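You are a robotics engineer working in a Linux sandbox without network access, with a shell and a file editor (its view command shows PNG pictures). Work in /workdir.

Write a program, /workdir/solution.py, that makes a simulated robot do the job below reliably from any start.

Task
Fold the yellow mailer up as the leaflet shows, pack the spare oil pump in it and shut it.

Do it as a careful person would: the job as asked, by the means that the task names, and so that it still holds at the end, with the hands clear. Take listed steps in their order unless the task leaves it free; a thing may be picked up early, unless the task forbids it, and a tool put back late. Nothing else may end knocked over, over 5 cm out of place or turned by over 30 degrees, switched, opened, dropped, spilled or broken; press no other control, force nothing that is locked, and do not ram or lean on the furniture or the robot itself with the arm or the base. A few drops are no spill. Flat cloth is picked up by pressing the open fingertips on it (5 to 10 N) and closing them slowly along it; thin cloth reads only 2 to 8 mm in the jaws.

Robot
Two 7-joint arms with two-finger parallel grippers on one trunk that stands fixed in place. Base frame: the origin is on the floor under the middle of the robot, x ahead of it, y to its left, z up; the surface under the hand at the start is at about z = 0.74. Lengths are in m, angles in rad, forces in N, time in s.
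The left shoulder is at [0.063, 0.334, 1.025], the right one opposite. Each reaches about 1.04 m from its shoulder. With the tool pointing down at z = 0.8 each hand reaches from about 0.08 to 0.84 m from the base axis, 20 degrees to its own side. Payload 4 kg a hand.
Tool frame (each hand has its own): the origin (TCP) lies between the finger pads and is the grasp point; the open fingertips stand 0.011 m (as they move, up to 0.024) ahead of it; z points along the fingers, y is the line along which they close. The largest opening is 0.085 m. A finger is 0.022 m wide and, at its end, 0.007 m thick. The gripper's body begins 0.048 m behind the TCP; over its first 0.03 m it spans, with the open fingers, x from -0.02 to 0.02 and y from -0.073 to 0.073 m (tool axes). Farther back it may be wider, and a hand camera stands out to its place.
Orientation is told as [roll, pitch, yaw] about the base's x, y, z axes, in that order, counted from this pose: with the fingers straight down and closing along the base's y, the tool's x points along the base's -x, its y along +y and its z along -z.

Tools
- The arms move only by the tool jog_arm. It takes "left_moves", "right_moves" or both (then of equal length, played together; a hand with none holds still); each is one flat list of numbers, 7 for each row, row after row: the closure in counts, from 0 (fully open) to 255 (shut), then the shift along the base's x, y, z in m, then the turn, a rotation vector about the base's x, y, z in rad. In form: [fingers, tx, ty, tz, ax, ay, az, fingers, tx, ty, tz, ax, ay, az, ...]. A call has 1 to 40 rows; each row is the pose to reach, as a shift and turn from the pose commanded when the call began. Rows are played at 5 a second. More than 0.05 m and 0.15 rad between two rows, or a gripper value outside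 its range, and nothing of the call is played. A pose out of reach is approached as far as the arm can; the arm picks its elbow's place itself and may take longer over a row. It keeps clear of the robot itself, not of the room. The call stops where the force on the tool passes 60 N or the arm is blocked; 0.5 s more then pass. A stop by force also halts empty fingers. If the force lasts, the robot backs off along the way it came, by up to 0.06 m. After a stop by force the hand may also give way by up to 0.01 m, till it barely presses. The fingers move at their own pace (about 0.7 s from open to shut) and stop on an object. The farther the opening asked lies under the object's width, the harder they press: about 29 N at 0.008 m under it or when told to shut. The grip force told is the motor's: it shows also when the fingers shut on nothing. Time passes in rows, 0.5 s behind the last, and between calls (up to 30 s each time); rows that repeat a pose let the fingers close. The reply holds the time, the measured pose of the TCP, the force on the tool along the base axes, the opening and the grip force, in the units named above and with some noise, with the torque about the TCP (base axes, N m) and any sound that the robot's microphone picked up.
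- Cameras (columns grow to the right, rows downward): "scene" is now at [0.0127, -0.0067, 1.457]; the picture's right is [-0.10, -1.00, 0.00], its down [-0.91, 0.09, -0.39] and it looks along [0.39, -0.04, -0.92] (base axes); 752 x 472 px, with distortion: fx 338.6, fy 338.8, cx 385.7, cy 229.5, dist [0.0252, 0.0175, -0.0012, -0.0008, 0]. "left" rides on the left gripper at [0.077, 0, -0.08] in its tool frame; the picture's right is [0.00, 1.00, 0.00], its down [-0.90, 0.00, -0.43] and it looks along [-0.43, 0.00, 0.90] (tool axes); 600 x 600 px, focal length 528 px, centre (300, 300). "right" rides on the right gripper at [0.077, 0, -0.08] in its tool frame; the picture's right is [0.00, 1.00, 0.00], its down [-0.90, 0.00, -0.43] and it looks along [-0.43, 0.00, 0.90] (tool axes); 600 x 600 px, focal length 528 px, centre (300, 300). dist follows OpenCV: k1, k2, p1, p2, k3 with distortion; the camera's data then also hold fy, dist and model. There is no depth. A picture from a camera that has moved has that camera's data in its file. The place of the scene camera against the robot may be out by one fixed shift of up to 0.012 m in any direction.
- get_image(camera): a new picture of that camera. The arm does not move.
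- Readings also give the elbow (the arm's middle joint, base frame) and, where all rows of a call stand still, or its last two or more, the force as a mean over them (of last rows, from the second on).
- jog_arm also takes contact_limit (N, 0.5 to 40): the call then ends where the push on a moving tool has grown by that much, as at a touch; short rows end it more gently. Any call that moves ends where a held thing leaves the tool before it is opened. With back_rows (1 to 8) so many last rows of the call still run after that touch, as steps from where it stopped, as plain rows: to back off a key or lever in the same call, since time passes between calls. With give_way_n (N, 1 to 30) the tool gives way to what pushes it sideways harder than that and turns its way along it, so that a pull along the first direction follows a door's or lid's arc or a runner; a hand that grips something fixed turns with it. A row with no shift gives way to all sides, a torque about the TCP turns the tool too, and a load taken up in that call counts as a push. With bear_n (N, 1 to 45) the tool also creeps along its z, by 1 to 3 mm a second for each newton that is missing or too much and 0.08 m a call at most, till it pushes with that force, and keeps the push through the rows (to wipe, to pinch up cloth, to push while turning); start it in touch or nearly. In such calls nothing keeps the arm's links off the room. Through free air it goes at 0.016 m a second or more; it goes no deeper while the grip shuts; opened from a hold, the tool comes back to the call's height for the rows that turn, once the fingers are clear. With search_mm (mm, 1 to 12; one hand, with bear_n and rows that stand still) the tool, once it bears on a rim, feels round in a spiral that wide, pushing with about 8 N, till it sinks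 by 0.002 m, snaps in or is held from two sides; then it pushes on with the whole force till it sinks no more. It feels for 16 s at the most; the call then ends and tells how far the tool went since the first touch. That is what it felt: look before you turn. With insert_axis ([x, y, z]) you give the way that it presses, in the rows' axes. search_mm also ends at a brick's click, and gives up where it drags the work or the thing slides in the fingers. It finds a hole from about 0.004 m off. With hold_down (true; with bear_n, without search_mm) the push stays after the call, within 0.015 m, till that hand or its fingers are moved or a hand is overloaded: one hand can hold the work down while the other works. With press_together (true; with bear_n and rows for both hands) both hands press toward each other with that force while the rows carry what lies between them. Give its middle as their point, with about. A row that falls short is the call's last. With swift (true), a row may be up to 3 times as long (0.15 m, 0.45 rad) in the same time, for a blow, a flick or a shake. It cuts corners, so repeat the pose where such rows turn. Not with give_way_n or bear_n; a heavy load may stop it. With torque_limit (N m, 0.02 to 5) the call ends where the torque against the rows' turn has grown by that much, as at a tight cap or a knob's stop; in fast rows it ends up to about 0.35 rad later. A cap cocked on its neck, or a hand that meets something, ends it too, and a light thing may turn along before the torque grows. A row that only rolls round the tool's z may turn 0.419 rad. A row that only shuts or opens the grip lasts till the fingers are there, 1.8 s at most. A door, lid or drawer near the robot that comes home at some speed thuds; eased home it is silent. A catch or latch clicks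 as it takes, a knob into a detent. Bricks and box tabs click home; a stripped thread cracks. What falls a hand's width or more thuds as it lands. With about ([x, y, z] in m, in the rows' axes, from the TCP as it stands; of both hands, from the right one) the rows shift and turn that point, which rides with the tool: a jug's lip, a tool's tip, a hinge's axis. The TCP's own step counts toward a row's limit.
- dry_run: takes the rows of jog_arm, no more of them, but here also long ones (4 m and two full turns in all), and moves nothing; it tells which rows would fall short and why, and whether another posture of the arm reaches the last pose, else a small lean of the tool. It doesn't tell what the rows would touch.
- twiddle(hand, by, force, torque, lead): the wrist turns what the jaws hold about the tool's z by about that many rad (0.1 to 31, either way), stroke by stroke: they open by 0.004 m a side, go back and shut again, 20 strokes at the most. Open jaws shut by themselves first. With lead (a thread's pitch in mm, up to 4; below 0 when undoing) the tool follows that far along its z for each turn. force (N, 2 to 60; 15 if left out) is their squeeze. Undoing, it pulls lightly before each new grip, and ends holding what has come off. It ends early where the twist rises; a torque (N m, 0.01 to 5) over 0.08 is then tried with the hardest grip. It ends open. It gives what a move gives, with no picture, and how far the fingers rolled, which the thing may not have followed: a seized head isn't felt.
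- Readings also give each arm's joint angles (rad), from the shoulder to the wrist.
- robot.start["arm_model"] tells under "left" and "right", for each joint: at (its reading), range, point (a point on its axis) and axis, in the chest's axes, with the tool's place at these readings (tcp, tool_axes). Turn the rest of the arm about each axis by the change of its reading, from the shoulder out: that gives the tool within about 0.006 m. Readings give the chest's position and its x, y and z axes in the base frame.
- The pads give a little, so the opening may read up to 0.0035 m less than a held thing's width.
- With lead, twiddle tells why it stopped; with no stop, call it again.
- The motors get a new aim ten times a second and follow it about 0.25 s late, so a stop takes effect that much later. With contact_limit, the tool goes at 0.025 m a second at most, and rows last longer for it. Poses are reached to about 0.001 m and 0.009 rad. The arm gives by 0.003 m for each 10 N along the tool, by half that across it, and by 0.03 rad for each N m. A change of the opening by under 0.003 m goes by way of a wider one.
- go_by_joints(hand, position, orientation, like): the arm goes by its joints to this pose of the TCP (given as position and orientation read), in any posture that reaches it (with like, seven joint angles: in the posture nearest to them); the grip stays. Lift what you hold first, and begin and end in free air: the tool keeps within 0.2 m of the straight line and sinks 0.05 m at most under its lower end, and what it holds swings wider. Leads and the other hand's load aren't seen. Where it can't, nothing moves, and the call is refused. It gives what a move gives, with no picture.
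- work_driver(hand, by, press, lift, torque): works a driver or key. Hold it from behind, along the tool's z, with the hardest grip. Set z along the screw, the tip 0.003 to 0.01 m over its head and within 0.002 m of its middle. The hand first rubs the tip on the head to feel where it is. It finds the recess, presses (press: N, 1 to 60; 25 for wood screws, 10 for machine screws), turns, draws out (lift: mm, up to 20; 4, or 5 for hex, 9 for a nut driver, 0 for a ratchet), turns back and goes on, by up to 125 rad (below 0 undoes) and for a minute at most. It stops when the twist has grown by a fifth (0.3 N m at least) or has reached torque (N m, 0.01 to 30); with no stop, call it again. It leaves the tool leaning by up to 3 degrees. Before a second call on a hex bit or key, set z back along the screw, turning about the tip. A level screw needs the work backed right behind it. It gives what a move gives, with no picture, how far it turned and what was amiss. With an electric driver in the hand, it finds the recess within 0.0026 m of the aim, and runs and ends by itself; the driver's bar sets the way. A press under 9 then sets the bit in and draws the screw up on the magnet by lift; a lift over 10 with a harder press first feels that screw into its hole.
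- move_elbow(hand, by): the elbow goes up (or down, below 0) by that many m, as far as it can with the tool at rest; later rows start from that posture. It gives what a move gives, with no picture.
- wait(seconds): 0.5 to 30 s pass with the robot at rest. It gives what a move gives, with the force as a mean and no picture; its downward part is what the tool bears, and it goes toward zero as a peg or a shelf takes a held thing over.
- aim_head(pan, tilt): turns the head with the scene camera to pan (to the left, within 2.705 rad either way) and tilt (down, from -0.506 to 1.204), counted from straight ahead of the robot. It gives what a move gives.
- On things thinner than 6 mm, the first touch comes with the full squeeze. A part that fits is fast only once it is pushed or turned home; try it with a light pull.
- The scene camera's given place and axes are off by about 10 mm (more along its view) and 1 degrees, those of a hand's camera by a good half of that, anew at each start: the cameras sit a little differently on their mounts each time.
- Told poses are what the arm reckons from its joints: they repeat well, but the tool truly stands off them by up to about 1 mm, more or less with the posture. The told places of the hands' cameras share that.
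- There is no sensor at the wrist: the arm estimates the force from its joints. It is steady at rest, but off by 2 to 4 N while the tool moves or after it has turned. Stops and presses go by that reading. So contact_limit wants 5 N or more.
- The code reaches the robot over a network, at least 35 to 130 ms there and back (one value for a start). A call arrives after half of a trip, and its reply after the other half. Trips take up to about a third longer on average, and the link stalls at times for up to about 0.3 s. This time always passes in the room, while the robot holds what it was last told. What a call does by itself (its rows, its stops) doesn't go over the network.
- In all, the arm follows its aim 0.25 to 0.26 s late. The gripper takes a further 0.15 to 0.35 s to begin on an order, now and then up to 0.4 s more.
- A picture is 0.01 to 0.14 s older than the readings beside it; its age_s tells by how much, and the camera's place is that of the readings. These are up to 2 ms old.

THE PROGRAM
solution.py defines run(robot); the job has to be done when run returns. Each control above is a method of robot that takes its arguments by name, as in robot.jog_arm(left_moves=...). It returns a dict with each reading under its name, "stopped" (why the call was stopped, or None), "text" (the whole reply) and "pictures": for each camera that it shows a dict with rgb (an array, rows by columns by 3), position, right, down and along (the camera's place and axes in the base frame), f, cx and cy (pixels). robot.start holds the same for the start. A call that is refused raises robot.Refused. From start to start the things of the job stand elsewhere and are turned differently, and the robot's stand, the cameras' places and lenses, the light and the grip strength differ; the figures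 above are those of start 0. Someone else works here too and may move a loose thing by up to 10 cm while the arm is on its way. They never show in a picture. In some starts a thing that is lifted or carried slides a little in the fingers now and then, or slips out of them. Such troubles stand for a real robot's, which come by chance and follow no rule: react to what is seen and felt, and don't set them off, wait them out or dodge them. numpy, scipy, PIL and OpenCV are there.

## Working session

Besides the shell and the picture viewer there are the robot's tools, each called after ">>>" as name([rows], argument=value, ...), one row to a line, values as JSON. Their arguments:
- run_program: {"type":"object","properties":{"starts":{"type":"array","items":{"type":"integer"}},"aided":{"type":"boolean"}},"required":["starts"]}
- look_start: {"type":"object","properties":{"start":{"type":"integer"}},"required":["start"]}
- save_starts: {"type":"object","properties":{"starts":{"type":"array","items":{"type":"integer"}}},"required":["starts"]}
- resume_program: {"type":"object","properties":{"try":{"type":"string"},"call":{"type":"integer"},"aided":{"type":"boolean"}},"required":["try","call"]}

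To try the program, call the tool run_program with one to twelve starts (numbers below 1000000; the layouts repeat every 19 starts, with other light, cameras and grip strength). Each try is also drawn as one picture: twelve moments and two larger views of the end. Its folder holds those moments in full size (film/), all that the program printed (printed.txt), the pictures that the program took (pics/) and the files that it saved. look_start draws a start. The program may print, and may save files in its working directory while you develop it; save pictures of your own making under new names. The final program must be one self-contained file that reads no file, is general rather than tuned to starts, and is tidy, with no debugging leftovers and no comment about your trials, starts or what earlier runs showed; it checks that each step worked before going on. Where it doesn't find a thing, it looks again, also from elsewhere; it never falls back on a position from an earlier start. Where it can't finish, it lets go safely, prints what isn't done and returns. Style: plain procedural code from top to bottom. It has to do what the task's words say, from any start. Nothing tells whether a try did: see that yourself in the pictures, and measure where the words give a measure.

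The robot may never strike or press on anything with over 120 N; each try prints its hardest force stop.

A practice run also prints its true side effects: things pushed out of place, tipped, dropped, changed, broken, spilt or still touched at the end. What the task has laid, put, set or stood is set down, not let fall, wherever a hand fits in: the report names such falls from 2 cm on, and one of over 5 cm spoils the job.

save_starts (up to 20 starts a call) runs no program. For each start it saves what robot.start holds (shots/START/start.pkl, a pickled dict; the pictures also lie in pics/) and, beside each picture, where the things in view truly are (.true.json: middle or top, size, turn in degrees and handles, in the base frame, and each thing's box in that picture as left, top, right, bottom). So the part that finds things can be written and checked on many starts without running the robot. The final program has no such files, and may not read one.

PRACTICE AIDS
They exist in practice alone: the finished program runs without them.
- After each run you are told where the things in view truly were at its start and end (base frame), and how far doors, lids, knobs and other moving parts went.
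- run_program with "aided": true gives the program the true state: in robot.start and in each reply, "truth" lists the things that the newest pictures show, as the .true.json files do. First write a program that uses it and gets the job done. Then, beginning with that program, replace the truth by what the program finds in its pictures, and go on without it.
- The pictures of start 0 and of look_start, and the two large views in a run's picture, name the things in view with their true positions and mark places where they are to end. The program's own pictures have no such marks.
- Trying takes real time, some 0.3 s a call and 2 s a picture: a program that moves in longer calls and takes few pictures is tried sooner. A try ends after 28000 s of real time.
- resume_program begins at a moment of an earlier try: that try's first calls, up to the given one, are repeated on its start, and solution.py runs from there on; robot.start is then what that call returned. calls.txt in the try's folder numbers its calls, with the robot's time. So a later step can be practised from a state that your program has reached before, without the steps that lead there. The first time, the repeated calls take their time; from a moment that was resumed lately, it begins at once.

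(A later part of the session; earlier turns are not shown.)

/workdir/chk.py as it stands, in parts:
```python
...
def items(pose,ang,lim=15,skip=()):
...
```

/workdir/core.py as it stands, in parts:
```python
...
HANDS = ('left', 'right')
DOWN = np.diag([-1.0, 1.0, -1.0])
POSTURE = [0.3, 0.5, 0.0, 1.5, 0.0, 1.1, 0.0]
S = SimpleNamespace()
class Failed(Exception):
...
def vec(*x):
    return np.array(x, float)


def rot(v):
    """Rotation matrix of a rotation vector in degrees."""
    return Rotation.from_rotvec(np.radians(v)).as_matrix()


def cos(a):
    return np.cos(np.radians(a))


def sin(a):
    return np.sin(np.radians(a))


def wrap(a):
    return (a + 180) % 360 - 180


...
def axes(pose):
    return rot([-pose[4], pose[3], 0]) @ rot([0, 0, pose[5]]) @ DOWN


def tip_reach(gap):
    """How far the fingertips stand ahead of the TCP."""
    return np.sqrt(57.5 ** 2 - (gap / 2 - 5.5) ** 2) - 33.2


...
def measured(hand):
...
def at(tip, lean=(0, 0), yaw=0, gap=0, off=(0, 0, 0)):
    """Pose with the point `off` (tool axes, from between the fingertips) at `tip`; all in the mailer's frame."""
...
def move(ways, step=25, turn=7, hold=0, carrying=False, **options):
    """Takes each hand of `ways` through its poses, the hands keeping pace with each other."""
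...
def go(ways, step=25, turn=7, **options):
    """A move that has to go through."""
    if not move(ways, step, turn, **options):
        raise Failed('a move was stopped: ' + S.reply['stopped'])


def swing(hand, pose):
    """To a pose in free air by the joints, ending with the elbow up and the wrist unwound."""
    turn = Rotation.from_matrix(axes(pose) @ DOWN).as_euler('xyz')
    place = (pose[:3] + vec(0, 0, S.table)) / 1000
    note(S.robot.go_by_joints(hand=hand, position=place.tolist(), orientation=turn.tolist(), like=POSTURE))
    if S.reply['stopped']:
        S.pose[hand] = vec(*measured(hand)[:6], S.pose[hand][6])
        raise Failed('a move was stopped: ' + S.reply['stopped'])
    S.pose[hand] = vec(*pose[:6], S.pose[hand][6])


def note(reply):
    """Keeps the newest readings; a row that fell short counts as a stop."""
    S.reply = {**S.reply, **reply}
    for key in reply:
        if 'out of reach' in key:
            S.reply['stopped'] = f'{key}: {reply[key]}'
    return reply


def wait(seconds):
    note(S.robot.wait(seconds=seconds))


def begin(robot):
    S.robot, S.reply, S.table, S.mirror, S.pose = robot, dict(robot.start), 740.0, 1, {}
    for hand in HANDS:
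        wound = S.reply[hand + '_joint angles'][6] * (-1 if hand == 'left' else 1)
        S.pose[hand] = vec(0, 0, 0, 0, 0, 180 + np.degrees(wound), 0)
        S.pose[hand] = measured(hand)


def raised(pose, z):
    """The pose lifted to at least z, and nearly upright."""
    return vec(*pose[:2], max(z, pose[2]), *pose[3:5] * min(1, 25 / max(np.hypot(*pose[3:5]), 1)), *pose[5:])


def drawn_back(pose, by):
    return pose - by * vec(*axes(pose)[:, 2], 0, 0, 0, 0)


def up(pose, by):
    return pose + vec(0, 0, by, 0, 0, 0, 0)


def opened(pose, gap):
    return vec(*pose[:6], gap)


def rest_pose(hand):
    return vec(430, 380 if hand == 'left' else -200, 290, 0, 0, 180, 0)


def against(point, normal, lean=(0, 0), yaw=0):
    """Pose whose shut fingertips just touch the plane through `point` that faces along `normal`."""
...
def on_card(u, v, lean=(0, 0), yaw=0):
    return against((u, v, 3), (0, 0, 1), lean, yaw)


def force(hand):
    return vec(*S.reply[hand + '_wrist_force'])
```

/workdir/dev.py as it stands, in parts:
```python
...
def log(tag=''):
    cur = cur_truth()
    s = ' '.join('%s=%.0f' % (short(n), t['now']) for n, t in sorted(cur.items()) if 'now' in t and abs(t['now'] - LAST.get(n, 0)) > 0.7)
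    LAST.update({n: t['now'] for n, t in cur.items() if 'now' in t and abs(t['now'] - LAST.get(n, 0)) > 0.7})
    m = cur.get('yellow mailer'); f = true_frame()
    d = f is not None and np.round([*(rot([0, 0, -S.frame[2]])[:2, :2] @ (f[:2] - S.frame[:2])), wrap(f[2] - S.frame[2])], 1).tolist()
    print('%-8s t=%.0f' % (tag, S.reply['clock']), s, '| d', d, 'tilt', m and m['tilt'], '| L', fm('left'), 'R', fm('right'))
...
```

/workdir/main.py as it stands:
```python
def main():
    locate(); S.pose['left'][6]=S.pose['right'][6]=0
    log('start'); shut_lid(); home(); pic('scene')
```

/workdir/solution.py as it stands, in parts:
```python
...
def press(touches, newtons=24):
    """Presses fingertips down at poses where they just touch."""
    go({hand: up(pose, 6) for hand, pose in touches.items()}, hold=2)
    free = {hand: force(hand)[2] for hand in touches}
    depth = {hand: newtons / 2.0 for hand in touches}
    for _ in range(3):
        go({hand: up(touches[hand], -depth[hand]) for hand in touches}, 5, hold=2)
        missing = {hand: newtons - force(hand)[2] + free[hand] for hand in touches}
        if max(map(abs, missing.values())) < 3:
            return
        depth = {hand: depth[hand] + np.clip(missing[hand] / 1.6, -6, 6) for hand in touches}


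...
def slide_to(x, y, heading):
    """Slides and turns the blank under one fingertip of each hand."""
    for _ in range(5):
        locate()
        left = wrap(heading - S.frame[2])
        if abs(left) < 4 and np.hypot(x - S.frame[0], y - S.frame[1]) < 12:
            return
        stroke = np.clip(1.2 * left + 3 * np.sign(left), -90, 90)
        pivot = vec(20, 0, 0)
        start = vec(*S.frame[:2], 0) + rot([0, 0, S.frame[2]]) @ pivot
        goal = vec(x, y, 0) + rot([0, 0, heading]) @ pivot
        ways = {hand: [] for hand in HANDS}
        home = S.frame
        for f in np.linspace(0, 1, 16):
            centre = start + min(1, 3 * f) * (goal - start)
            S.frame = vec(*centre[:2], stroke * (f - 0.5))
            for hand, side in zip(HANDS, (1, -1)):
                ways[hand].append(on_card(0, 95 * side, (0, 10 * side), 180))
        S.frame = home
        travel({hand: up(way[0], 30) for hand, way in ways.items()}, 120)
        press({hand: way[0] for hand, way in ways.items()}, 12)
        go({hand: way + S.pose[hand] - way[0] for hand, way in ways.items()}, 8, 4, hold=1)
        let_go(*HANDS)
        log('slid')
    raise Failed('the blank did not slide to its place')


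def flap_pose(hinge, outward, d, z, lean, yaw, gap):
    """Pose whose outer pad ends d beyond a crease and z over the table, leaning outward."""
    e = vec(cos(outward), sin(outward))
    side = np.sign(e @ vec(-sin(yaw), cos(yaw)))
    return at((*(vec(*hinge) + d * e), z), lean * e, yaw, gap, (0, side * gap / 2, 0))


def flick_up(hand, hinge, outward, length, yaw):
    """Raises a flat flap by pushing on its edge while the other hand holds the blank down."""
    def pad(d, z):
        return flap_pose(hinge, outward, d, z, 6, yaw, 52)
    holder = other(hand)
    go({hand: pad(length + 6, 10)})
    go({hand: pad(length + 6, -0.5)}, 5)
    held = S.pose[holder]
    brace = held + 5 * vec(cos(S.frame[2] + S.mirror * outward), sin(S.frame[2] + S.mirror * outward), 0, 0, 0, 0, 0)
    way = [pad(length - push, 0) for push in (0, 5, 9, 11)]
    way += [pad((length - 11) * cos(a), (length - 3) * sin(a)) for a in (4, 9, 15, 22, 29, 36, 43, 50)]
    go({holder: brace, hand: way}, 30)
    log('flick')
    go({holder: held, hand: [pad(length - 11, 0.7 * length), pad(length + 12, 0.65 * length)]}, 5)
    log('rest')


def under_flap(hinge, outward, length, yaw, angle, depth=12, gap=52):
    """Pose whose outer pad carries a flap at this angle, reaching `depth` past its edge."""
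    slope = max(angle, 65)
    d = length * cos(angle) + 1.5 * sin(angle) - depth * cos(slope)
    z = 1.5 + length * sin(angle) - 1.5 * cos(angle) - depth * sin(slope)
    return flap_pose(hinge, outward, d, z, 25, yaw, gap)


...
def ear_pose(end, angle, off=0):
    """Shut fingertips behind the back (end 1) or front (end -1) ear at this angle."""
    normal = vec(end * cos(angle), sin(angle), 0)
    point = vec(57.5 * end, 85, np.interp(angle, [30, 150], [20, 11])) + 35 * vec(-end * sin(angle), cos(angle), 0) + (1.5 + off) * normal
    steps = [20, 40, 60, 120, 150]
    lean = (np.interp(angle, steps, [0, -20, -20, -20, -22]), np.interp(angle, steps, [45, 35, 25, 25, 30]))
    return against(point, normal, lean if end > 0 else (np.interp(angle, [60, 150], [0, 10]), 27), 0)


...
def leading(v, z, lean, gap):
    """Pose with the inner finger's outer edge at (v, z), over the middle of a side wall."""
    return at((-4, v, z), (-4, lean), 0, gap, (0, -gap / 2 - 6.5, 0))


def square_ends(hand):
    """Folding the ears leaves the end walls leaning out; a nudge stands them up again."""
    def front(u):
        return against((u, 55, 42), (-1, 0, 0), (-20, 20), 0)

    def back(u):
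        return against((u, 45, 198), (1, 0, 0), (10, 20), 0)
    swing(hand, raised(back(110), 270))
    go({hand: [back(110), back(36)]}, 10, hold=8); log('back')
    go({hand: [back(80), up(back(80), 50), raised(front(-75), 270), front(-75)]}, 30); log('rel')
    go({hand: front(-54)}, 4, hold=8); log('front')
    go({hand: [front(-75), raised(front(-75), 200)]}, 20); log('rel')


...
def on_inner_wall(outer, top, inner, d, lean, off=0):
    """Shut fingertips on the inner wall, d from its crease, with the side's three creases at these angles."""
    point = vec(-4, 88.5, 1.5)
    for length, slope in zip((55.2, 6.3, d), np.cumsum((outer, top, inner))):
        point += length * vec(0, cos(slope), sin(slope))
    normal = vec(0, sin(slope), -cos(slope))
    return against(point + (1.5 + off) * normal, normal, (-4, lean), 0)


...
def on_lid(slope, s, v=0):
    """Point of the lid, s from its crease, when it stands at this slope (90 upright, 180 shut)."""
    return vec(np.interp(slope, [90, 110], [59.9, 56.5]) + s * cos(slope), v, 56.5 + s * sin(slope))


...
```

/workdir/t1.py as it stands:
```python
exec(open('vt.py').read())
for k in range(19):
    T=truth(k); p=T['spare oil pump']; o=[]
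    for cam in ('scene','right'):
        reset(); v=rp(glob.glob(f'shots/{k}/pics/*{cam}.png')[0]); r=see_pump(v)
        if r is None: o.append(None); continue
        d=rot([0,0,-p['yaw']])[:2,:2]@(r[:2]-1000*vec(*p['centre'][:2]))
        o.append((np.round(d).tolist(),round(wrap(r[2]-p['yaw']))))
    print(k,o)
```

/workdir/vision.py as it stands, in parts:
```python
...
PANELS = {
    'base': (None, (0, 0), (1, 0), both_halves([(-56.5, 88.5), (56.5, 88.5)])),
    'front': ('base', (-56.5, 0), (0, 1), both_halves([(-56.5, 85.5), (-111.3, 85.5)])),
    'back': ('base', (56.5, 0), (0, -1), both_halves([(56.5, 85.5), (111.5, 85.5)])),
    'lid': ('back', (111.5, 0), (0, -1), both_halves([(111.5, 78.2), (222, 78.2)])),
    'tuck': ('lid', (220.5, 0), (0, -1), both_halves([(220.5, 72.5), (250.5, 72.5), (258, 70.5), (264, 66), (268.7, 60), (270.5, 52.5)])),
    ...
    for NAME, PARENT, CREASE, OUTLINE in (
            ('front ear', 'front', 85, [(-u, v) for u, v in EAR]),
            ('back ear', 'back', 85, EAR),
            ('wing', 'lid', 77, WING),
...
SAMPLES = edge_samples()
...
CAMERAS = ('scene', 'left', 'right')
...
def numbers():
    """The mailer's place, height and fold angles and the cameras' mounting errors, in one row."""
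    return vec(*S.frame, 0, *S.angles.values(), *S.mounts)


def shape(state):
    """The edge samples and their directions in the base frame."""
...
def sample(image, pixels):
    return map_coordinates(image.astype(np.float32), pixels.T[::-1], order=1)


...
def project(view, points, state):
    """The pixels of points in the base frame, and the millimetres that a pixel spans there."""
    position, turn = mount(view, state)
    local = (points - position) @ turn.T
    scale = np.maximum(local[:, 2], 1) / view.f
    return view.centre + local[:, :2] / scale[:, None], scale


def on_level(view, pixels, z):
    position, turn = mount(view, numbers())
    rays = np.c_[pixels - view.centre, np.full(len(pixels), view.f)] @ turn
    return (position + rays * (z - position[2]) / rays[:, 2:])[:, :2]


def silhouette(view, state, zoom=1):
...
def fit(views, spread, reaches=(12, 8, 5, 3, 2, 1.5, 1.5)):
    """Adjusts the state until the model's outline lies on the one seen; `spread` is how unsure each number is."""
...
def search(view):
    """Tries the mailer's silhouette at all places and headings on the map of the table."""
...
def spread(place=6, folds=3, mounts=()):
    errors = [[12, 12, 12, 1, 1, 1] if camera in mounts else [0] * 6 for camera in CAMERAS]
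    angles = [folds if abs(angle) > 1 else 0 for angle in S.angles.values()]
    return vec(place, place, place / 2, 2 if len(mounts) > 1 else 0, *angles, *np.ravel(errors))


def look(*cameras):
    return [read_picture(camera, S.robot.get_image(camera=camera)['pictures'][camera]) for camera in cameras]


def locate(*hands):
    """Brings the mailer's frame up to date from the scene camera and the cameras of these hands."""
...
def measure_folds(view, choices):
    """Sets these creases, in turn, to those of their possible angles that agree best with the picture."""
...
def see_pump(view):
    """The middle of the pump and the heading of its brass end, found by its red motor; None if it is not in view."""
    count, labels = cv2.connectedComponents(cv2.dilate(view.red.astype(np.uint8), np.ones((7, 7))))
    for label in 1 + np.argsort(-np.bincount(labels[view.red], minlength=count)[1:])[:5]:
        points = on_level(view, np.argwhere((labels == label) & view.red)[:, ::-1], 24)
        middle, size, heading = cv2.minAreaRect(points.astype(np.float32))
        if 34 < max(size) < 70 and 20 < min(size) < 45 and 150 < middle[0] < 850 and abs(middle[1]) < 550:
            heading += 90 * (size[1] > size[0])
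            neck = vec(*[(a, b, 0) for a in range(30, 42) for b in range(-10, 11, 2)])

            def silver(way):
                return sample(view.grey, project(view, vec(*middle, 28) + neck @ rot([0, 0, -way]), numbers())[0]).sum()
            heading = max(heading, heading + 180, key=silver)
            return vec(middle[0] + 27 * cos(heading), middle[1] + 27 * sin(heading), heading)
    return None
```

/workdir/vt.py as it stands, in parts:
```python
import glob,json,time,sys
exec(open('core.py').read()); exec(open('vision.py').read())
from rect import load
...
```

```bash
cd /workdir; python3 - <<'E'
s=open('vision.py').read()
a=s.index("            neck = vec("); b=s.index("    return None\n")
s=s[:a]+'''            beyond = vec(*[(a, b, 0) for a in range(30, 62, 2) for b in range(-10, 11, 2)])

            def head(way):
                pixels = project(view, vec(*middle, 28) + beyond @ rot([0, 0, -way]), numbers())[0]
                return sample(view.grey, pixels).sum() - sample(view.table, pixels).sum()
            heading = max(heading, heading + 180, key=head)
            return vec(middle[0] + 22 * cos(heading), middle[1] + 22 * sin(heading), heading)
'''+s[b:]
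open('vision.py','w').write(s)

s=open('core.py').read()
a=s.index('def swing'); b=s.index('def note')
s=s[:a]+'''def swing(hand, pose):
    """To a pose in free air by the joints, ending with the elbow up and the wrist unwound."""
    turn = Rotation.from_matrix(axes(pose) @ DOWN).as_euler('xyz')
    place = (pose[:3] + vec(0, 0, S.table)) / 1000
    try:
        note(S.robot.go_by_joints(hand=hand, position=place.tolist(), orientation=turn.tolist(), like=POSTURE))
    except S.robot.Refused:
        print('   REFUSED', hand, np.round(pose))  #D
        go({hand: [raised(S.pose[hand], 260), raised(pose, 260), pose]}, 40)
        return
    if S.reply['stopped']:
        S.pose[hand] = opened(measured(hand), S.pose[hand][6])
        raise Failed('a move was stopped: ' + S.reply['stopped'])
    S.pose[hand] = opened(pose, S.pose[hand][6])


'''+s[b:]
s=s.replace("""    S.robot, S.reply, S.table, S.mirror, S.pose = robot, dict(robot.start), 740.0, 1, {}
""","""    S.robot, S.reply, S.table, S.mirror, S.pose = robot, dict(robot.start), 740.0, 1, {}
    S.frame, S.angles, S.mounts = vec(450, 130, 0), dict.fromkeys(PANELS, 0.0), np.zeros(18)
""")
s=s.replace("POSTURE = ","SHOULDERS = {'left': (63, 334), 'right': (63, -334)}\nPOSTURE = ")
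open('core.py','w').write(s)
E
python3 t1.py | cut -c1-40 | tr '\n' ' '
cat > steps.py <<'E'


# ---------------------------------------------------------------- moves that many steps share

def other(hand):
    return HANDS[1 - HANDS.index(hand)]


def work_with(hand):
    """Lets v point towards this hand's side of the mailer, and returns the other hand."""
    S.mirror = 1 if hand == 'right' else -1
    return other(hand)


def expect(angles):
    S.angles = {**S.angles, **angles}


def home():
    """Both hands up and out of the scene camera's way, with shut fingers."""
    away = [hand for hand in HANDS if np.abs(S.pose[hand] - rest_pose(hand)).max() > 1]
    if away:
        go({hand: [raised(S.pose[hand], 260), opened(raised(S.pose[hand], 260), 0)] for hand in away}, 40)
    for hand in away:
        swing(hand, rest_pose(hand))


def arrive(hand, hover):
    """Swings a hand to its pose over the mailer and makes sure that the mailer has stayed where it was."""
    before = S.frame
    swing(hand, hover)
    locate(hand)
    if np.hypot(*(S.frame - before)[:2]) > 20 or abs(wrap(S.frame[2] - before[2])) > 10:
        raise Failed('the mailer has moved')


def press(touches, newtons):
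    """Presses fingertips down at poses where they just touch."""
    go({hand: [up(pose, 30), up(pose, 6)] for hand, pose in touches.items()}, hold=2)
    free = {hand: force(hand)[2] for hand in touches}
    depth = {hand: newtons / 2.0 for hand in touches}
    for _ in range(3):
        go({hand: up(touches[hand], -depth[hand]) for hand in touches}, 5, hold=2)
        missing = {hand: newtons - force(hand)[2] + free[hand] for hand in touches}
        if max(map(abs, missing.values())) < 3:
            return
        depth = {hand: depth[hand] + np.clip(missing[hand] / 1.6, -6, 6) for hand in touches}


def hold_down(hand, spot, newtons, height=90):
    """Holds the card to the table with shut fingertips; `spot` is u, v, lean and yaw."""
    arrive(hand, up(on_card(*spot), height))
    press({hand: on_card(*spot)}, newtons)


def let_go(*hands):
    goals = {hand: vec(*up(measured(hand), 25)[:3], *S.pose[hand][3:]) for hand in hands}
    move(goals, 8) or go(goals, 8)


def withdraw():
    """Lets go of whatever is held or pressed and backs both hands out along their fingers."""
    for hand in HANDS:
        now = measured(hand)
        if now[2] < 250:
            loose = opened(now, now[6] + 20 * (now[6] - S.pose[hand][6] > 2))
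            for pose in (loose, drawn_back(loose, 15), drawn_back(loose, 80)):
                move({hand: pose}, 12, hold=1)


def flap_pose(hinge, outward, d, z, lean, yaw, gap):
    """Pose whose outer pad ends d beyond a crease and z over the table, leaning outward."""
    e = vec(cos(outward), sin(outward))
    side = np.sign(e @ vec(-sin(yaw), cos(yaw)))
    return at((*(vec(*hinge) + d * e), z), lean * e, yaw, gap, (0, side * gap / 2, 0))


def flick_up(hand, hinge, outward, length, yaw):
    """Raises a flat flap by pushing on its edge while the other hand holds the blank down."""
    def pad(d, z):
        return flap_pose(hinge, outward, d, z, 6, yaw, 52)
    holder = other(hand)
    go({hand: [pad(length + 6, 80), pad(length + 6, 50)]}, 40, hold=1)
    locate(hand)
    go({hand: [pad(length + 6, 10), pad(length + 6, 5), pad(length + 6, -0.5)]})
    held = S.pose[holder]
    brace = held + 5 * vec(cos(S.frame[2] + S.mirror * outward), sin(S.frame[2] + S.mirror * outward), 0, 0, 0, 0, 0)
    way = [pad(length - push, 0) for push in (0, 5, 9, 11)]
    way += [pad((length - 11) * cos(a), (length - 3) * sin(a)) for a in (4, 9, 15, 22, 29, 36, 43, 50)]
    go({holder: brace, hand: way}, 30)
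    log('flick')  #D
    go({holder: held, hand: [pad(length - 11, 0.7 * length), pad(length + 12, 0.65 * length)]}, 5)
    log('rest')  #D


def under_flap(hinge, outward, length, yaw, angle, depth=12, gap=52):
    """Pose whose outer pad carries a flap at this angle, reaching `depth` past its edge."""
    slope = max(angle, 65)
    d = length * cos(angle) + 1.5 * sin(angle) - depth * cos(slope)
    z = 1.5 + length * sin(angle) - 1.5 * cos(angle) - depth * sin(slope)
    return flap_pose(hinge, outward, d, z, 25, yaw, gap)


# ---------------------------------------------------------------- finding things and making room

def overlook(hand, out, z, lean, camera_inside=False):
    """A look at the mailer from the hand's own side, with the hand `out` beside its middle."""
    side = 1 if hand == 'left' else -1
    middle = shape(numbers())[0].mean(0)
    yaw = 180 + 90 * side * (-1 if camera_inside else 1)
    swing(hand, vec(middle[0], middle[1] + side * out, z, 0, side * lean, yaw, 0))
    return look(hand)


def find_blank():
    """Finds the blank with the head, and sets the head's camera right by the closer view of a hand."""
    home()
    for pan, tilt in ((0.15, 1.05), (0.4, 0.95), (-0.15, 0.95)):
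        note(S.robot.aim_head(pan=pan, tilt=tilt))
        S.mounts = np.zeros(18)
        views = look('scene')
        search(views[0])
        if fit(views, spread(10, mounts=['scene'])) < 0.6:
            continue
        closer = overlook('left' if S.frame[1] > 20 else 'right', 100, 290, 0)
        fit(closer, spread(30), (60, 40, 25, 15, 8, 5))
        home()
        search(views[0]) if False else None
        closer_frame = S.frame
        if fit(closer + views, spread(10, mounts=['scene']), (50, 30, 15, 8, 5, 3, 3)) > 0.5:
            return
    raise Failed('the blank is not to be found')


def calibrate():
    """Works out how the three cameras sit on their mounts from looks at the flat blank."""
    views = []
    for hand in HANDS:
        views += overlook(hand, 100, 280, 0) + overlook(hand, 45, 280, 25, True) + overlook(hand, 230, 150, 25)
        home()
    views += look('scene')
    return fit(views, spread(15, mounts=CAMERAS), (25, 15, 8, 5, 3, 2, 1.5, 1.5, 1.5)) > 0.7


def choose_spot():
    """Picks the place to work at, between the table's near edge and what stands behind the blank."""
    view = locate()[0]
    rows, columns = np.indices(view.table.shape)
    x, y = on_level(view, np.c_[columns.ravel(), rows.ravel()], 0).T.reshape(2, *rows.shape)
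    own = cv2.dilate(silhouette(view, numbers()), np.ones((11, 11))) | cv2.dilate(np.uint8(view.red), np.ones((75, 75)))
    blocked = cv2.morphologyEx(np.uint8(~view.table & (own == 0)), cv2.MORPH_OPEN, np.ones((5, 5))) > 0
    band = blocked & (y > -130) & (y < 430)
    near_edge = x[band & (x < S.frame[0])].max(initial=200)
    S.behind = x[band & (x > S.frame[0])].min(initial=900)
    S.spot = vec(min(max(450, near_edge + 110), S.behind - 230), 130)
    S.right_end = y[blocked & (abs(x - S.spot[0]) < 70) & (y < -130)].max(initial=-600)
    print('room', near_edge, S.behind, S.right_end, S.spot)  #D


def slide_path(heading, turn):
    """The frames that the blank passes on its way to the spot while it turns by so much."""
    pivot = vec(20, 0, 0)
    start = vec(*S.frame[:2], 0) + rot([0, 0, S.frame[2]]) @ pivot
    goal = vec(*S.spot, 0) + rot([0, 0, heading]) @ pivot
    for f in np.linspace(0, 1, 16):
        outline = (SAMPLES[:, 1:4] - pivot) @ rot([0, 0, -S.frame[2] - f * turn])
        centre = start + min(1, 3 * f) * (goal - start)
        if f:
            centre[0] = min(centre[0], S.behind - 20 - outline[:, 0].max())
        yield centre, outline + centre


def find_pump():
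    """Where the pump lies, as the head sees it or else as the right hand does from a few places."""
    pump = see_pump(look('scene')[0])
    for y in (-150, 50, -330):
        if pump is None:
            swing('right', vec(S.spot[0] + 50, y, 300, 0, 0, 180, 0))
            pump = see_pump(look('right')[0])
    if pump is None:
        raise Failed('the pump is not to be found')
    return pump


def pump_grip(place, yaw, z=9):
    """The hand across a pump at this place, leaning a little so as to clear the lid."""
    mailer, S.frame = S.frame, place - vec(0, 0, 90)
    pose = at((0, 0, z), (-5, 0), yaw, 34)
    S.frame = mailer
    return pose


def take_pump(heading):
    """Grips the pump so that it can be put down along this heading; returns the yaw of the grip."""
    S.mirror = 1
    pump = find_pump()
    for _ in range(5):
        pump[2] = heading + (pump[2] - heading + 90) % 180 - 90
        yaw = min((90, 270), key=lambda yaw: abs(wrap(pump[2] + yaw - 270)) + abs(wrap(heading + yaw - 270)))
        swing('right', up(pump_grip(pump, yaw), 110))
        seen = see_pump(look('right')[0])
        print('pump', np.round(pump), seen if seen is None else np.round(seen), true_pump())  #D
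        if seen is None:
            home()
            pump = find_pump()
            continue
        turn = (seen[2] - pump[2] + 90) % 180 - 90
        if np.hypot(*(seen - pump)[:2]) < 30 and abs(turn) < 15:
            grip = pump_grip(vec(*seen[:2], pump[2] + turn), yaw)
            go({'right': [opened(drawn_back(grip, 90), 70), opened(drawn_back(grip, 55), 70), opened(grip, 70)]}, 15)
            go({'right': opened(grip, 20)}, hold=3)
            if not holds_pump():
                raise Failed('the fingers missed the pump')
            return yaw
        pump = seen
    raise Failed('the pump does not stay in one place')


def holds_pump():
    return 26 < measured('right')[6] < 42


def carry_pump(way):
    if not move({'right': [opened(pose, 20) for pose in way]}, 20, 5, carrying=True) or not holds_pump():
        raise Failed('the pump slipped out of the fingers')


def set_pump_down(pose, gap):
    """Lowers the pump until the surface takes it, lets go and draws the hand out."""
    move({'right': opened(drawn_back(pose, -5), 20)}, 4, carrying=True, contact_limit=7)
    log('down'); print(np.round(measured('right') - pose, 1), S.reply['stopped'])  #D
    loose = opened(drawn_back(measured('right'), 1), gap)
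    go({'right': loose}, hold=3)
    go({'right': drawn_back(loose, 200)})


def pump_in_the_way():
    """How far to the right the pump must lie, if it does not yet, for the blank and the hands to pass."""
    swept = [outline[:, 1].min() for _, outline in slide_path(FLAT_HEADING, wrap(FLAT_HEADING - S.frame[2]))]
    limit = min(S.spot[1] - 275, min(swept) - 15)
    pump = find_pump()
    return limit if pump[1] + 55 * abs(sin(pump[2])) + 17 * abs(cos(pump[2])) > limit else None


def park_pump():
    limit = pump_in_the_way()
    if limit is not None:
        yaw = take_pump(0)
        put = pump_grip(vec(S.spot[0], max(limit - 45, S.right_end + 45), 0), yaw)
        carry_pump([up(S.pose['right'], 25), up(put, 25), up(put, 18)])
        set_pump_down(put, 60)


def slide_blank():
    """Slides and turns the blank under one fingertip of each hand."""
    left = wrap(FLAT_HEADING - S.frame[2])
    stroke = np.clip(1.2 * left + 3 * np.sign(left), -90, 90)
    ways = {hand: [] for hand in HANDS}
    mailer = S.frame
    for k, (centre, _) in enumerate(list(slide_path(FLAT_HEADING, stroke / 1.2))):
        for hand, side in zip(HANDS, (1, -1)):
            S.frame = vec(*(centre + rot([0, 0, stroke * (k / 15 - 0.5)]) @ vec(0, 95 * side, 0))[:2], 0)
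            inward = SHOULDERS[hand] - S.frame[:2]
            lean = inward / np.hypot(*inward) * np.clip((np.hypot(*inward) - 480) / 9, -5, 25) + vec(0, 8 * side)
            ways[hand].append(on_card(0, 0, lean, 180 + stroke * (k / 15 - 0.5)))
    S.frame = mailer
    for hand in HANDS:
        swing(hand, up(ways[hand][0], 100))
    view = look('scene')[0]
    if (silhouette(view, numbers()) & view.table).sum() > 0.12 * silhouette(view, numbers()).sum():
        raise Failed('the blank has moved')
    press({hand: way[0] for hand, way in ways.items()}, 12)
    go({hand: way + S.pose[hand] - way[0] for hand, way in ways.items()}, 8, 4, hold=1)
    let_go(*HANDS)


def turn_box(heading):
    """Takes the mailer by its front wall and slides it to the spot."""
    def grip(gap):
        return at((-57.5, -28, 28), (-3, 0), 90, gap)
    S.mirror = 1
    arrive('right', up(grip(0), 120))
    go({'right': [up(grip(45), 60), grip(45)]}, 15)
    go({'right': grip(0)}, hold=3)
    if not 1.5 < measured('right')[6] < 6:
        raise Failed('the fingers missed the front wall')
    way = []
    for S.frame in np.linspace(S.frame, (*S.spot, S.frame[2] + wrap(heading - S.frame[2])), 21):
        way.append(grip(0))
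    go({'right': way}, 10, 4, hold=1)
    go({'right': grip(45)}, hold=2)
    go({'right': up(grip(45), 80)})


def at_spot(heading, within=20):
    return np.hypot(*(S.frame[:2] - S.spot)) < within and abs(wrap(S.frame[2] - heading)) < within / 3


# ---------------------------------------------------------------- front and back wall

def fold_front_wall():
    S.mirror = 1
    crease = (-56.5, -30), 180
    hold_down('left', (25, -30, (28, 0), 90), 28)
    swing('right', flap_pose(*crease, 61, 90, 6, 90, 52))
    flick_up('right', *crease, 54.8, 90)
    crease = (-56.5, 35), 180
    go({'right': [flap_pose(*crease, 67, 30, 25, 90, 52), flap_pose(*crease, 60, 3.5, 25, 90, 52)]}, 10)
    go({'right': [under_flap(*crease, 54.8, 90, a) for a in np.arange(17, 158, 5)]})
    log('157')  #D
    wait(9)
    go({'right': [under_flap(*crease, 54.8, 90, a) for a in np.arange(150, 74, -5)]})
    go({'right': drawn_back(S.pose['right'], 50)})
    let_go('left')
    expect({'front': 86})


def raise_back_wall():
    """Lifts the tuck flap, grips it and pulls lid and back wall up by it, keeping them taut."""
    def grip(chord, radius):
        along = 65 + 0.36 * chord
        tip = vec(56.5, -30, 1.5) + radius * vec(cos(chord), 0, sin(chord)) + 28 * vec(cos(along), 0, sin(along))
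        return at(tip, (90 - along, 0), 90)
    S.mirror = 1
    crease = (220.5, -30), 0
    hold_down('right', (160, -30, (-30, -15), 0), 28, 120)
    swing('left', flap_pose(*crease, 56, 90, 6, 90, 52))
    flick_up('left', *crease, 50, 90)
    go({'left': [flap_pose(*crease, 62, 30, 25, 90, 52), flap_pose(*crease, 55, 3.5, 25, 90, 52)]}, 10)
    go({'left': [under_flap(*crease, 50, 90, *x) for x in np.linspace((15, 11, 52), (65, 22, 14), 11)]}, 3)
    go({'left': grip(0, 164)}, 2, hold=4)
    log('grip')  #D
    if not 1.5 < measured('left')[6] < 6:
        raise Failed('the fingers missed the tuck flap')
    let_go('right')
    hold = on_card(14, -30, (-34, -15), 0)
    go({'right': [up(S.pose['right'], 40), up(hold, 65)]})
    press({'right': hold}, 28)
    go({'left': [grip(a, 164 + min(8, a / 2)) for a in np.arange(5, 111, 5)]})
    wait(8)
    log('pulled')  #D
    go({'left': [grip(a, 164) for a in np.arange(105, 64, -5)]})
    loose = opened(S.pose['left'], 50)
    go({'left': loose}, hold=3)
    go({'left': drawn_back(loose, 50)})
    let_go('right')
    expect({'back': 60, 'lid': 1.5, 'tuck': 20})


def set_back_wall():
    """Pushes the back wall far past upright, so that it springs back to about upright."""
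    def behind(angle, off=0, v=-65):
        point = vec(56.5, v, 1.5) + 43 * vec(cos(angle), 0, sin(angle)) + (1.5 + off) * vec(sin(angle), 0, -cos(angle))
        return at(point, (np.interp(angle, [55, 90, 150], [54, 22, 0]), 0), 180, 0, (-11, 0, 0))
    S.mirror = 1
    hold_down('right', (-10, -170, (-20, -22), 135), 32, 120)
    locate('right')
    first = min(55, S.angles['back'] - 3)
    swing('left', up(behind(first, 8, 200), 100))
    go({'left': [behind(first, 8, 200), behind(first, 8)]}, 15)
    go({'left': [behind(a) for a in np.linspace(first + 4, 159, 21)]})
    log('159')  #D
    wait(9)
    go({'left': [behind(a) for a in np.arange(150, 69, -5)]})
    go({'left': S.pose['left'] + 60 * vec(cos(S.frame[2]), sin(S.frame[2]), 0.5, 0, 0, 0, 0)})
    let_go('right')
    expect({'back': 86})


# ---------------------------------------------------------------- ears and side walls

def hold_base(holder):
    hold_down(holder, (-6, -20, (-6, -8), 0), 26, 240)


def ear_pose(end, angle, off=0):
    """Shut fingertips behind the back (end 1) or front (end -1) ear at this angle."""
    normal = vec(end * cos(angle), sin(angle), 0)
    point = vec(57.5 * end, 85, np.interp(angle, [30, 150], [20, 11])) + 35 * vec(-end * sin(angle), cos(angle), 0)
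    steps = [20, 40, 60, 120, 150]
    lean = np.interp(angle, steps, [0, -20, -20, -20, -22]), np.interp(angle, steps, [45, 35, 25, 25, 30])
    return against(point + (1.5 + off) * normal, normal, lean if end > 0 else (np.interp(angle, [60, 150], [0, 10]), 27), 0)


def fold_ears(hand):
    holder = work_with(hand)
    hold_base(holder)
    arrive(hand, drawn_back(ear_pose(1, -20, 8), 200))
    for end, name in ((1, 'back ear'), (-1, 'front ear')):
        if S.angles[f'{hand} {name}'] > 60:
            continue
        start = ear_pose(end, -20, 8)
        go({hand: [raised(S.pose[hand], 130), raised(drawn_back(start, 70), 130), drawn_back(start, 70)]}, 40, 8)
        go({hand: [start] + [ear_pose(end, a) for a in np.arange(-10, 151, 10)]}, 15)
        log('150')  #D
        wait(7)
        go({hand: [ear_pose(end, a) for a in np.arange(140, 69, -10)] + [drawn_back(ear_pose(end, 70), 70)]})
        expect({f'{hand} {name}': 87, name.split()[0]: 83})
    let_go(holder)


def square_ends(hand):
    """Folding the ears leaves the end walls leaning out; a nudge stands them up again."""
    def front(u):
        return against((u, 55, 42), (-1, 0, 0), (-20, 20), 0)

    def back(u):
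        return against((u, 45, 198), (1, 0, 0), (10, 20), 0)
    arrive(hand, raised(back(110), 270))
    go({hand: [back(110), back(36)]}, 10, hold=8)
    go({hand: [back(80), up(back(80), 50), raised(front(-75), 270), front(-75)]}, 30)
    go({hand: front(-54)}, 4, hold=8)
    go({hand: [front(-75), raised(front(-75), 200)]}, 20)
    log('square')  #D
    expect({'front': 88, 'back': 88})


def on_inner_wall(outer, top, inner, d, lean, off=0):
    """Shut fingertips on the inner wall, d from its crease, with the side's three creases at these angles."""
    point = vec(-4, 88.5, 1.5)
    for length, slope in zip((55.2, 6.3, d), np.cumsum((outer, top, inner))):
        point += length * vec(0, cos(slope), sin(slope))
    normal = vec(0, sin(slope), -cos(slope))
    return against(point + (1.5 + off) * normal, normal, (-4, lean), 0)


def leading(v, z, lean, gap):
    """Pose with the inner finger's outer edge at (v, z), over the middle of a side wall."""
    return at((-4, v, z), (-4, lean), 0, gap, (0, -gap / 2 - 6.5, 0))


def roll_side(hand):
    """Stands the side up and bends its top over, so that it springs back to a roof shape."""
    def carry(angle):
        return flap_pose((0, 88.5), 90, 90 * cos(angle), 1.5 + 90 * sin(angle), 25, 0, np.interp(angle, [25, 70], [52, 30]))
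    crease = (0, 150), 90
    swing(hand, flap_pose(*crease, 60, 200, 6, 0, 52))
    flick_up(hand, *crease, 54, 0)
    go({hand: [flap_pose(*crease, 67, 30, 25, 0, 52), flap_pose(*crease, 60, 3.5, 25, 0, 52)]}, 10)
    go({hand: [under_flap(*crease, 54, 0, a) for a in np.arange(17, 63, 5)] + [carry(a) for a in np.arange(30, 106, 5)]})
    log('arc')  #D
    go({hand: [carry(a) for a in np.arange(95, 54, -10)]}, 12)
    go({hand: [drawn_back(S.pose[hand], 35), leading(180, 110, 35, 0), on_inner_wall(49, 2, 17, 10, 35, 25)]}, 15)
    go({hand: [on_inner_wall(a, 5, 20, 10, 35) for a in np.arange(49, 90, 5)]})
    go({hand: [on_inner_wall(91, t, 30, 14, np.interp(t, [15, 100], [25, 0])) for t in (15, 45, 75, 90, 105)]}, 3, hold=2)
    log('top')  #D
    back = [on_inner_wall(*a, 14, 20) for a in np.linspace((91, 95, 30), (52, 48, 17), 6)]
    go({hand: back + [on_inner_wall(52, 48, 17, 14, 25, 10)]}, 10)
    log('roof')  #D


def pinch_side(hand):
    """Gathers the roof between the jaws, which swings the inner wall down, and presses its tabs into their slots."""
    holder = other(hand)
    gather = (125, 90, 25, 60), (100, 85, 25, 60), (80, 80, 25, 60), (60, 70, 25, 60), (44, 58, 25, 60), (43, 55, 25, 46)
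    for p in gather:
        go({hand: leading(*p)}, 6)
    log('gather')  #D
    let_go(holder)
    go({holder: up(S.pose[holder], 200) + vec(0, 60 * S.mirror, 0, 0, 0, 0, 0)}, 40)
    for p in (42, 42, 17, 44), (47, 29, 8, 37), (59, 21, 0, 24), (68, 19, 0, 15), (72, 18, 0, 11):
        go({hand: leading(*p)}, 4, 4, hold=1)
        log(str(p[:2]))  #D
    go({hand: opened(S.pose[hand], 0)}, hold=3)
    print('gap', measured(hand)[6])  #D
    go({hand: up(S.pose[hand], -12)}, 4, hold=2)
    log('pressed')  #D
    go({hand: opened(up(S.pose[hand], 12), 70)}, hold=3)
    go({hand: up(S.pose[hand], 70)})


def seat_side(hand):
    """Presses the ridge of a side wall home; tells whether the fingertip found it at its full height."""
    def ridge(z):
        return at((-4, 80, z), (-4, 0), 0)
    go({hand: ridge(85)}, hold=3)
    go({hand: [ridge(62), ridge(42)]}, 5, hold=3)
    height = measured(hand)[2] - tip_reach(0)
    log('seat %.1f' % height)  #D
    go({hand: ridge(110)})
    return 53 < height < 60


def fold_side(hand):
    holder = work_with(hand)
    hold_base(holder)
    if hand == 'right':
        square_ends(hand)
    roll_side(hand)
    pinch_side(hand)
    seat_side(hand)
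    expect({f'{hand} outer': 89.5, f'{hand} top': 93, f'{hand} inner': 87, 'front': 86.5, 'back': 86.5})


# ---------------------------------------------------------------- packing and shutting

def pack_pump():
    locate(*[])
    yaw = take_pump(S.frame[2] + 90)

    def over(u, v, z):
        return at((u, v, z), (-5, 0), yaw, 34)
    carry_pump([up(S.pose['right'], 25), over(-25, 230, 34), over(-25, 175, 90)])
    locate()
    carry_pump([over(-25, 175, 90), over(-25, 0, 90), over(-5, 0, 80), over(1, 0, 60), over(1, 0, 30)])
    set_pump_down(over(1, 0, 12), 44)
    S.packed = see_pump(look('right')[0])


def pump_inside():
    swing('right', at((-25, 0, 230), (-10, 0), 270))
    pump = see_pump(look('right')[0])
    home()
    if pump is None:
        return False
    ends = [vec(*(pump - S.frame)[:2], 0) + way * vec(cos(pump[2]), sin(pump[2]), 0) for way in (-55, 55)]
    print('pump ends', np.round(ends @ rot([0, 0, S.frame[2]])), true_pump(), np.round(pump))  #D
    return bool((abs(ends @ rot([0, 0, S.frame[2]]))[:, :2] < (32, 74)).all())


def on_lid(slope, s, v=0):
    """Point of the lid, s from its crease, when it stands at this slope (90 upright, 180 shut)."""
    return vec(np.interp(slope, [90, 110], [59.9, 56.5]) + s * cos(slope), v, 56.5 + s * sin(slope))


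def fold_wing(hand):
    """One hand steadies the lid by its tuck flap while the other folds a wing."""
    def grip(gap):
        return at(on_lid(87, 109, -30) + 28 * vec(cos(100), 0, sin(100)), (-9, -30), 92.4, gap)

    def behind(angle, off=0):
        normal = vec(cos(angle), sin(angle), 0)
        point = on_lid(87, 66, 77) + 33 * vec(-sin(angle), cos(angle), 0) + (1.5 + off) * normal
        return against(point, normal, (np.interp(angle, [0, 60, 150], [10, 0, -22]), 30), 0)
    holder = work_with(hand)
    arrive(holder, drawn_back(grip(0), 110))
    go({holder: [drawn_back(grip(70), 60), grip(70)]}, 15)
    go({holder: grip(0)}, hold=3)
    log('grip')  #D
    if not 1.5 < measured(holder)[6] < 6:
        raise Failed('the fingers missed the tuck flap')
    swing(hand, drawn_back(behind(-30, 10), 140))
    go({hand: [behind(-30, 10)] + [behind(a) for a in np.arange(-22, 159, 10)]})
    log('158')  #D
    wait(7)
    go({hand: [behind(a) for a in np.arange(150, 69, -10)] + [drawn_back(behind(70), 140)]})
    go({holder: grip(50)}, hold=2)
    go({holder: drawn_back(grip(50), 90)})
    expect({f'{hand} wing': 88})


def fold_tuck():
    """Presses down on the tuck flap's edge, along the lid, so that only the flap's crease gives."""
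    def on_edge(angle):
        way = vec(cos(87 + angle), 0, sin(87 + angle))
        edge = on_lid(87, 109) + 50 * way + 1.5 * vec(way[2], 0, -way[0])
        return at(edge) if angle <= 93 else at(edge - 10 * way, off=(-10, 0, 0))
    S.mirror = 1
    arrive('right', up(on_edge(13), 70))
    go({'right': up(on_edge(13), 6)}, hold=1)
    go({'right': [on_edge(a) for a in np.arange(17, 123, 5)]}, 4)
    log('122')  #D
    wait(7)
    go({'right': [on_edge(a) for a in np.arange(120, 59, -10)] + [up(on_edge(60), 60)]})
    expect({'tuck': 70})


def shut_lid():
    """One hand backs the box; the other, astride the lid's corner, brings it down and steers the tuck flap in."""
    def backstop(off):
        return against((-60 - off, 72, 25), (-1, 0, 0), (-12, 35), 270)

    def astride(slope, s, lean, gap, off=0):
        point = on_lid(slope, s, 15) + (1.5 + off) * vec(sin(slope), 0, -cos(slope))
        return at(point, (lean, 0), 90, gap, (0, -gap / 2, 0))
    S.mirror = 1
    arrive('right', drawn_back(backstop(12), 120))
    go({'right': [backstop(12), backstop(0)]}, 15)
    start = astride(87, 90, 0, 85, 16)
    swing('left', up(start, 110))
    go({'left': [up(start, 60), start]}, 15)
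    go({'left': [astride(a, 95, 0, 85) for a in np.arange(92, 137, 4)]}, 10)
    log('136')  #D
    go({'left': astride(136, 96, 0, 52)}, hold=2)
    for p in (140, 83, -7), (146, 73, -11), (153, 66, -14), (160, 61, -16), (165, 59, -16):
        go({'left': astride(*p, 52)}, 3)
        log(str(p))  #D
    go({'left': [astride(168, 62, -12, 70), astride(173, 62, -6, 85), astride(180, 62, 0, 85), astride(188, 62, 0, 85)]}, 2, hold=2)
    log('shut')  #D
    go({'left': [astride(170, 62, 0, 85), up(astride(170, 62, 0, 85), 60)], 'right': [backstop(12), drawn_back(backstop(12), 120)]}, 10)
    expect({'back': 91, 'lid': 91, 'tuck': 88})


# ---------------------------------------------------------------- the job

FLAT_HEADING, BOX_HEADING = 60, 180


def folded(least):
    """Whether the scene camera shows these creases folded at least so far."""
    view = locate()[0]
    measure_folds(view, {name: range(0, 101, 5) for name in least})
    print('folds', {name: round(S.angles[name]) for name in least})  #D
    return all(S.angles[name] >= angle for name, angle in least.items())


def carry_out(what, step, done, heading=None, tries=3):
    """Repeats a step until it is seen to have worked, first bringing the mailer back if it has strayed."""
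    for _ in range(tries):
        stage(what)  #D
        try:
            if heading is not None and not at_spot(heading, 36):
                put_in_place(heading)
            step()
        except Failed as trouble:
            print(f'{what}: {trouble}')
            withdraw()
        home()
        log('end')  #D
        if done():
            return
    raise Failed(f'"{what}" did not work')


def put_in_place(heading):
    def in_place():
        locate()
        return at_spot(heading)
    if S.angles['front'] > 60:
        carry_out('turn the box', lambda: turn_box(heading), in_place)
    elif not in_place():
        carry_out('slide the blank', slide_blank, in_place, tries=6)


def job():
    yield find_blank
    yield choose_spot
    yield lambda: carry_out('move the pump aside', park_pump, lambda: pump_in_the_way() is None)
    yield lambda: put_in_place(FLAT_HEADING)
    yield calibrate
    yield lambda: carry_out('fold the front wall', fold_front_wall, lambda: folded({'front': 70}), FLAT_HEADING)
    yield lambda: carry_out('raise the back wall', raise_back_wall, lambda: folded({'back': 40}), FLAT_HEADING)
    yield lambda: carry_out('set the back wall', set_back_wall, lambda: folded({'back': 75}), FLAT_HEADING)
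    for hand in ('right', 'left'):
        yield lambda: carry_out(f'fold the {hand} ears', lambda: fold_ears(hand), lambda: folded({f'{hand} back ear': 45, f'{hand} front ear': 45}), BOX_HEADING)
    for hand in ('right', 'left'):
        yield lambda: carry_out(f'fold the {hand} side', lambda: fold_side(hand), lambda: folded({f'{hand} outer': 75}), BOX_HEADING, 1)
    yield lambda: carry_out('pack the pump', pack_pump, pump_inside, BOX_HEADING)
    for hand in ('right', 'left'):
        yield lambda: carry_out(f'fold the {hand} wing', lambda: fold_wing(hand), lambda: folded({f'{hand} wing': 60}), BOX_HEADING)
    yield lambda: carry_out('fold the tuck flap', fold_tuck, lambda: folded({'tuck': 55}), BOX_HEADING)
    yield lambda: carry_out('shut the lid', shut_lid, lambda: folded({'lid': 85}), BOX_HEADING, 1)
E
sed -i '/search(views\[0\]) if False else None/d; /closer_frame = S.frame/d; s/    locate(\*\[\])/    locate()/; /S.packed = /d' steps.py
```

```text
0 [([-3.0, -21.0], -179), ([-7.0, -2.0], 1 [([11.0, -12.0], 179), ([2.0, 2.0], 17 2 [([-10.0, -12.0], 179), ([5.0, 1.0], - 3 [([12.0, -15.0], 179), ([-1.0, -3.0],  4 [([-13.0, 9.0], -178), ([5.0, -2.0], - 5 [([16.0, -8.0], -179), ([3.0, -3.0], - 6 [([-7.0, 2.0], -177), ([-3.0, -6.0], - 7 [([11.0, -15.0], -179), ([-6.0, 2.0],  8 [([3.0, 2.0], -180), ([3.0, 13.0], 179 9 [([-23.0, 16.0], -180), None] 10 [([1.0, 21.0], 180), None] 11 [([-22.0, 2.0], 180), ([-6.0, 3.0], - 12 [([-1.0, 6.0], 180), ([-1.0, -4.0], 1 13 [([17.0, 20.0], 180), ([0.0, -2.0], 1 14 [([-8.0, 35.0], -179), ([-11.0, 6.0], 15 [([22.0, -2.0], -178), None] 16 [([-24.0, -29.0], -179), None] 17 [([-4.0, 9.0], 180), ([-11.0, 1.0], - 18 [([-9.0, 20.0], -179), None] 
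```

```bash
cd /workdir; wc -l core.py vision.py steps.py dev.py main.py; tail -25 steps.py | cut -c1-160; sed -n '/^def find_blank/,/^def calibrate/p' steps.py; python3 -m py_compile core.py vision.py steps.py && echo ok
```

```text
  193 core.py
  271 vision.py
  649 steps.py
   58 dev.py
    3 main.py
 1174 total
        return at_spot(heading)
    if S.angles['front'] > 60:
        carry_out('turn the box', lambda: turn_box(heading), in_place)
    elif not in_place():
        carry_out('slide the blank', slide_blank, in_place, tries=6)


def job():
    yield find_blank
    yield choose_spot
    yield lambda: carry_out('move the pump aside', park_pump, lambda: pump_in_the_way() is None)
    yield lambda: put_in_place(FLAT_HEADING)
    yield calibrate
    yield lambda: carry_out('fold the front wall', fold_front_wall, lambda: folded({'front': 70}), FLAT_HEADING)
    yield lambda: carry_out('raise the back wall', raise_back_wall, lambda: folded({'back': 40}), FLAT_HEADING)
    yield lambda: carry_out('set the back wall', set_back_wall, lambda: folded({'back': 75}), FLAT_HEADING)
    for hand in ('right', 'left'):
        yield lambda: carry_out(f'fold the {hand} ears', lambda: fold_ears(hand), lambda: folded({f'{hand} back ear': 45, f'{hand} front ear': 45}), BOX_HEADING
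    for hand in ('right', 'left'):
        yield lambda: carry_out(f'fold the {hand} side', lambda: fold_side(hand), lambda: folded({f'{hand} outer': 75}), BOX_HEADING, 1)
    yield lambda: carry_out('pack the pump', pack_pump, pump_inside, BOX_HEADING)
    for hand in ('right', 'left'):
        yield lambda: carry_out(f'fold the {hand} wing', lambda: fold_wing(hand), lambda: folded({f'{hand} wing': 60}), BOX_HEADING)
    yield lambda: carry_out('fold the tuck flap', fold_tuck, lambda: folded({'tuck': 55}), BOX_HEADING)
    yield lambda: carry_out('shut the lid', shut_lid, lambda: folded({'lid': 85}), BOX_HEADING, 1)
def find_blank():
    """Finds the blank with the head, and sets the head's camera right by the closer view of a hand."""
    home()
    for pan, tilt in ((0.15, 1.05), (0.4, 0.95), (-0.15, 0.95)):
        note(S.robot.aim_head(pan=pan, tilt=tilt))
        S.mounts = np.zeros(18)
        views = look('scene')
        search(views[0])
        if fit(views, spread(10, mounts=['scene'])) < 0.6:
            continue
        closer = overlook('left' if S.frame[1] > 20 else 'right', 100, 290, 0)
        fit(closer, spread(30), (60, 40, 25, 15, 8, 5))
        home()
        if fit(closer + views, spread(10, mounts=['scene']), (50, 30, 15, 8, 5, 3, 3)) > 0.5:
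            return
    raise Failed('the blank is not to be found')


def calibrate():
ok
```

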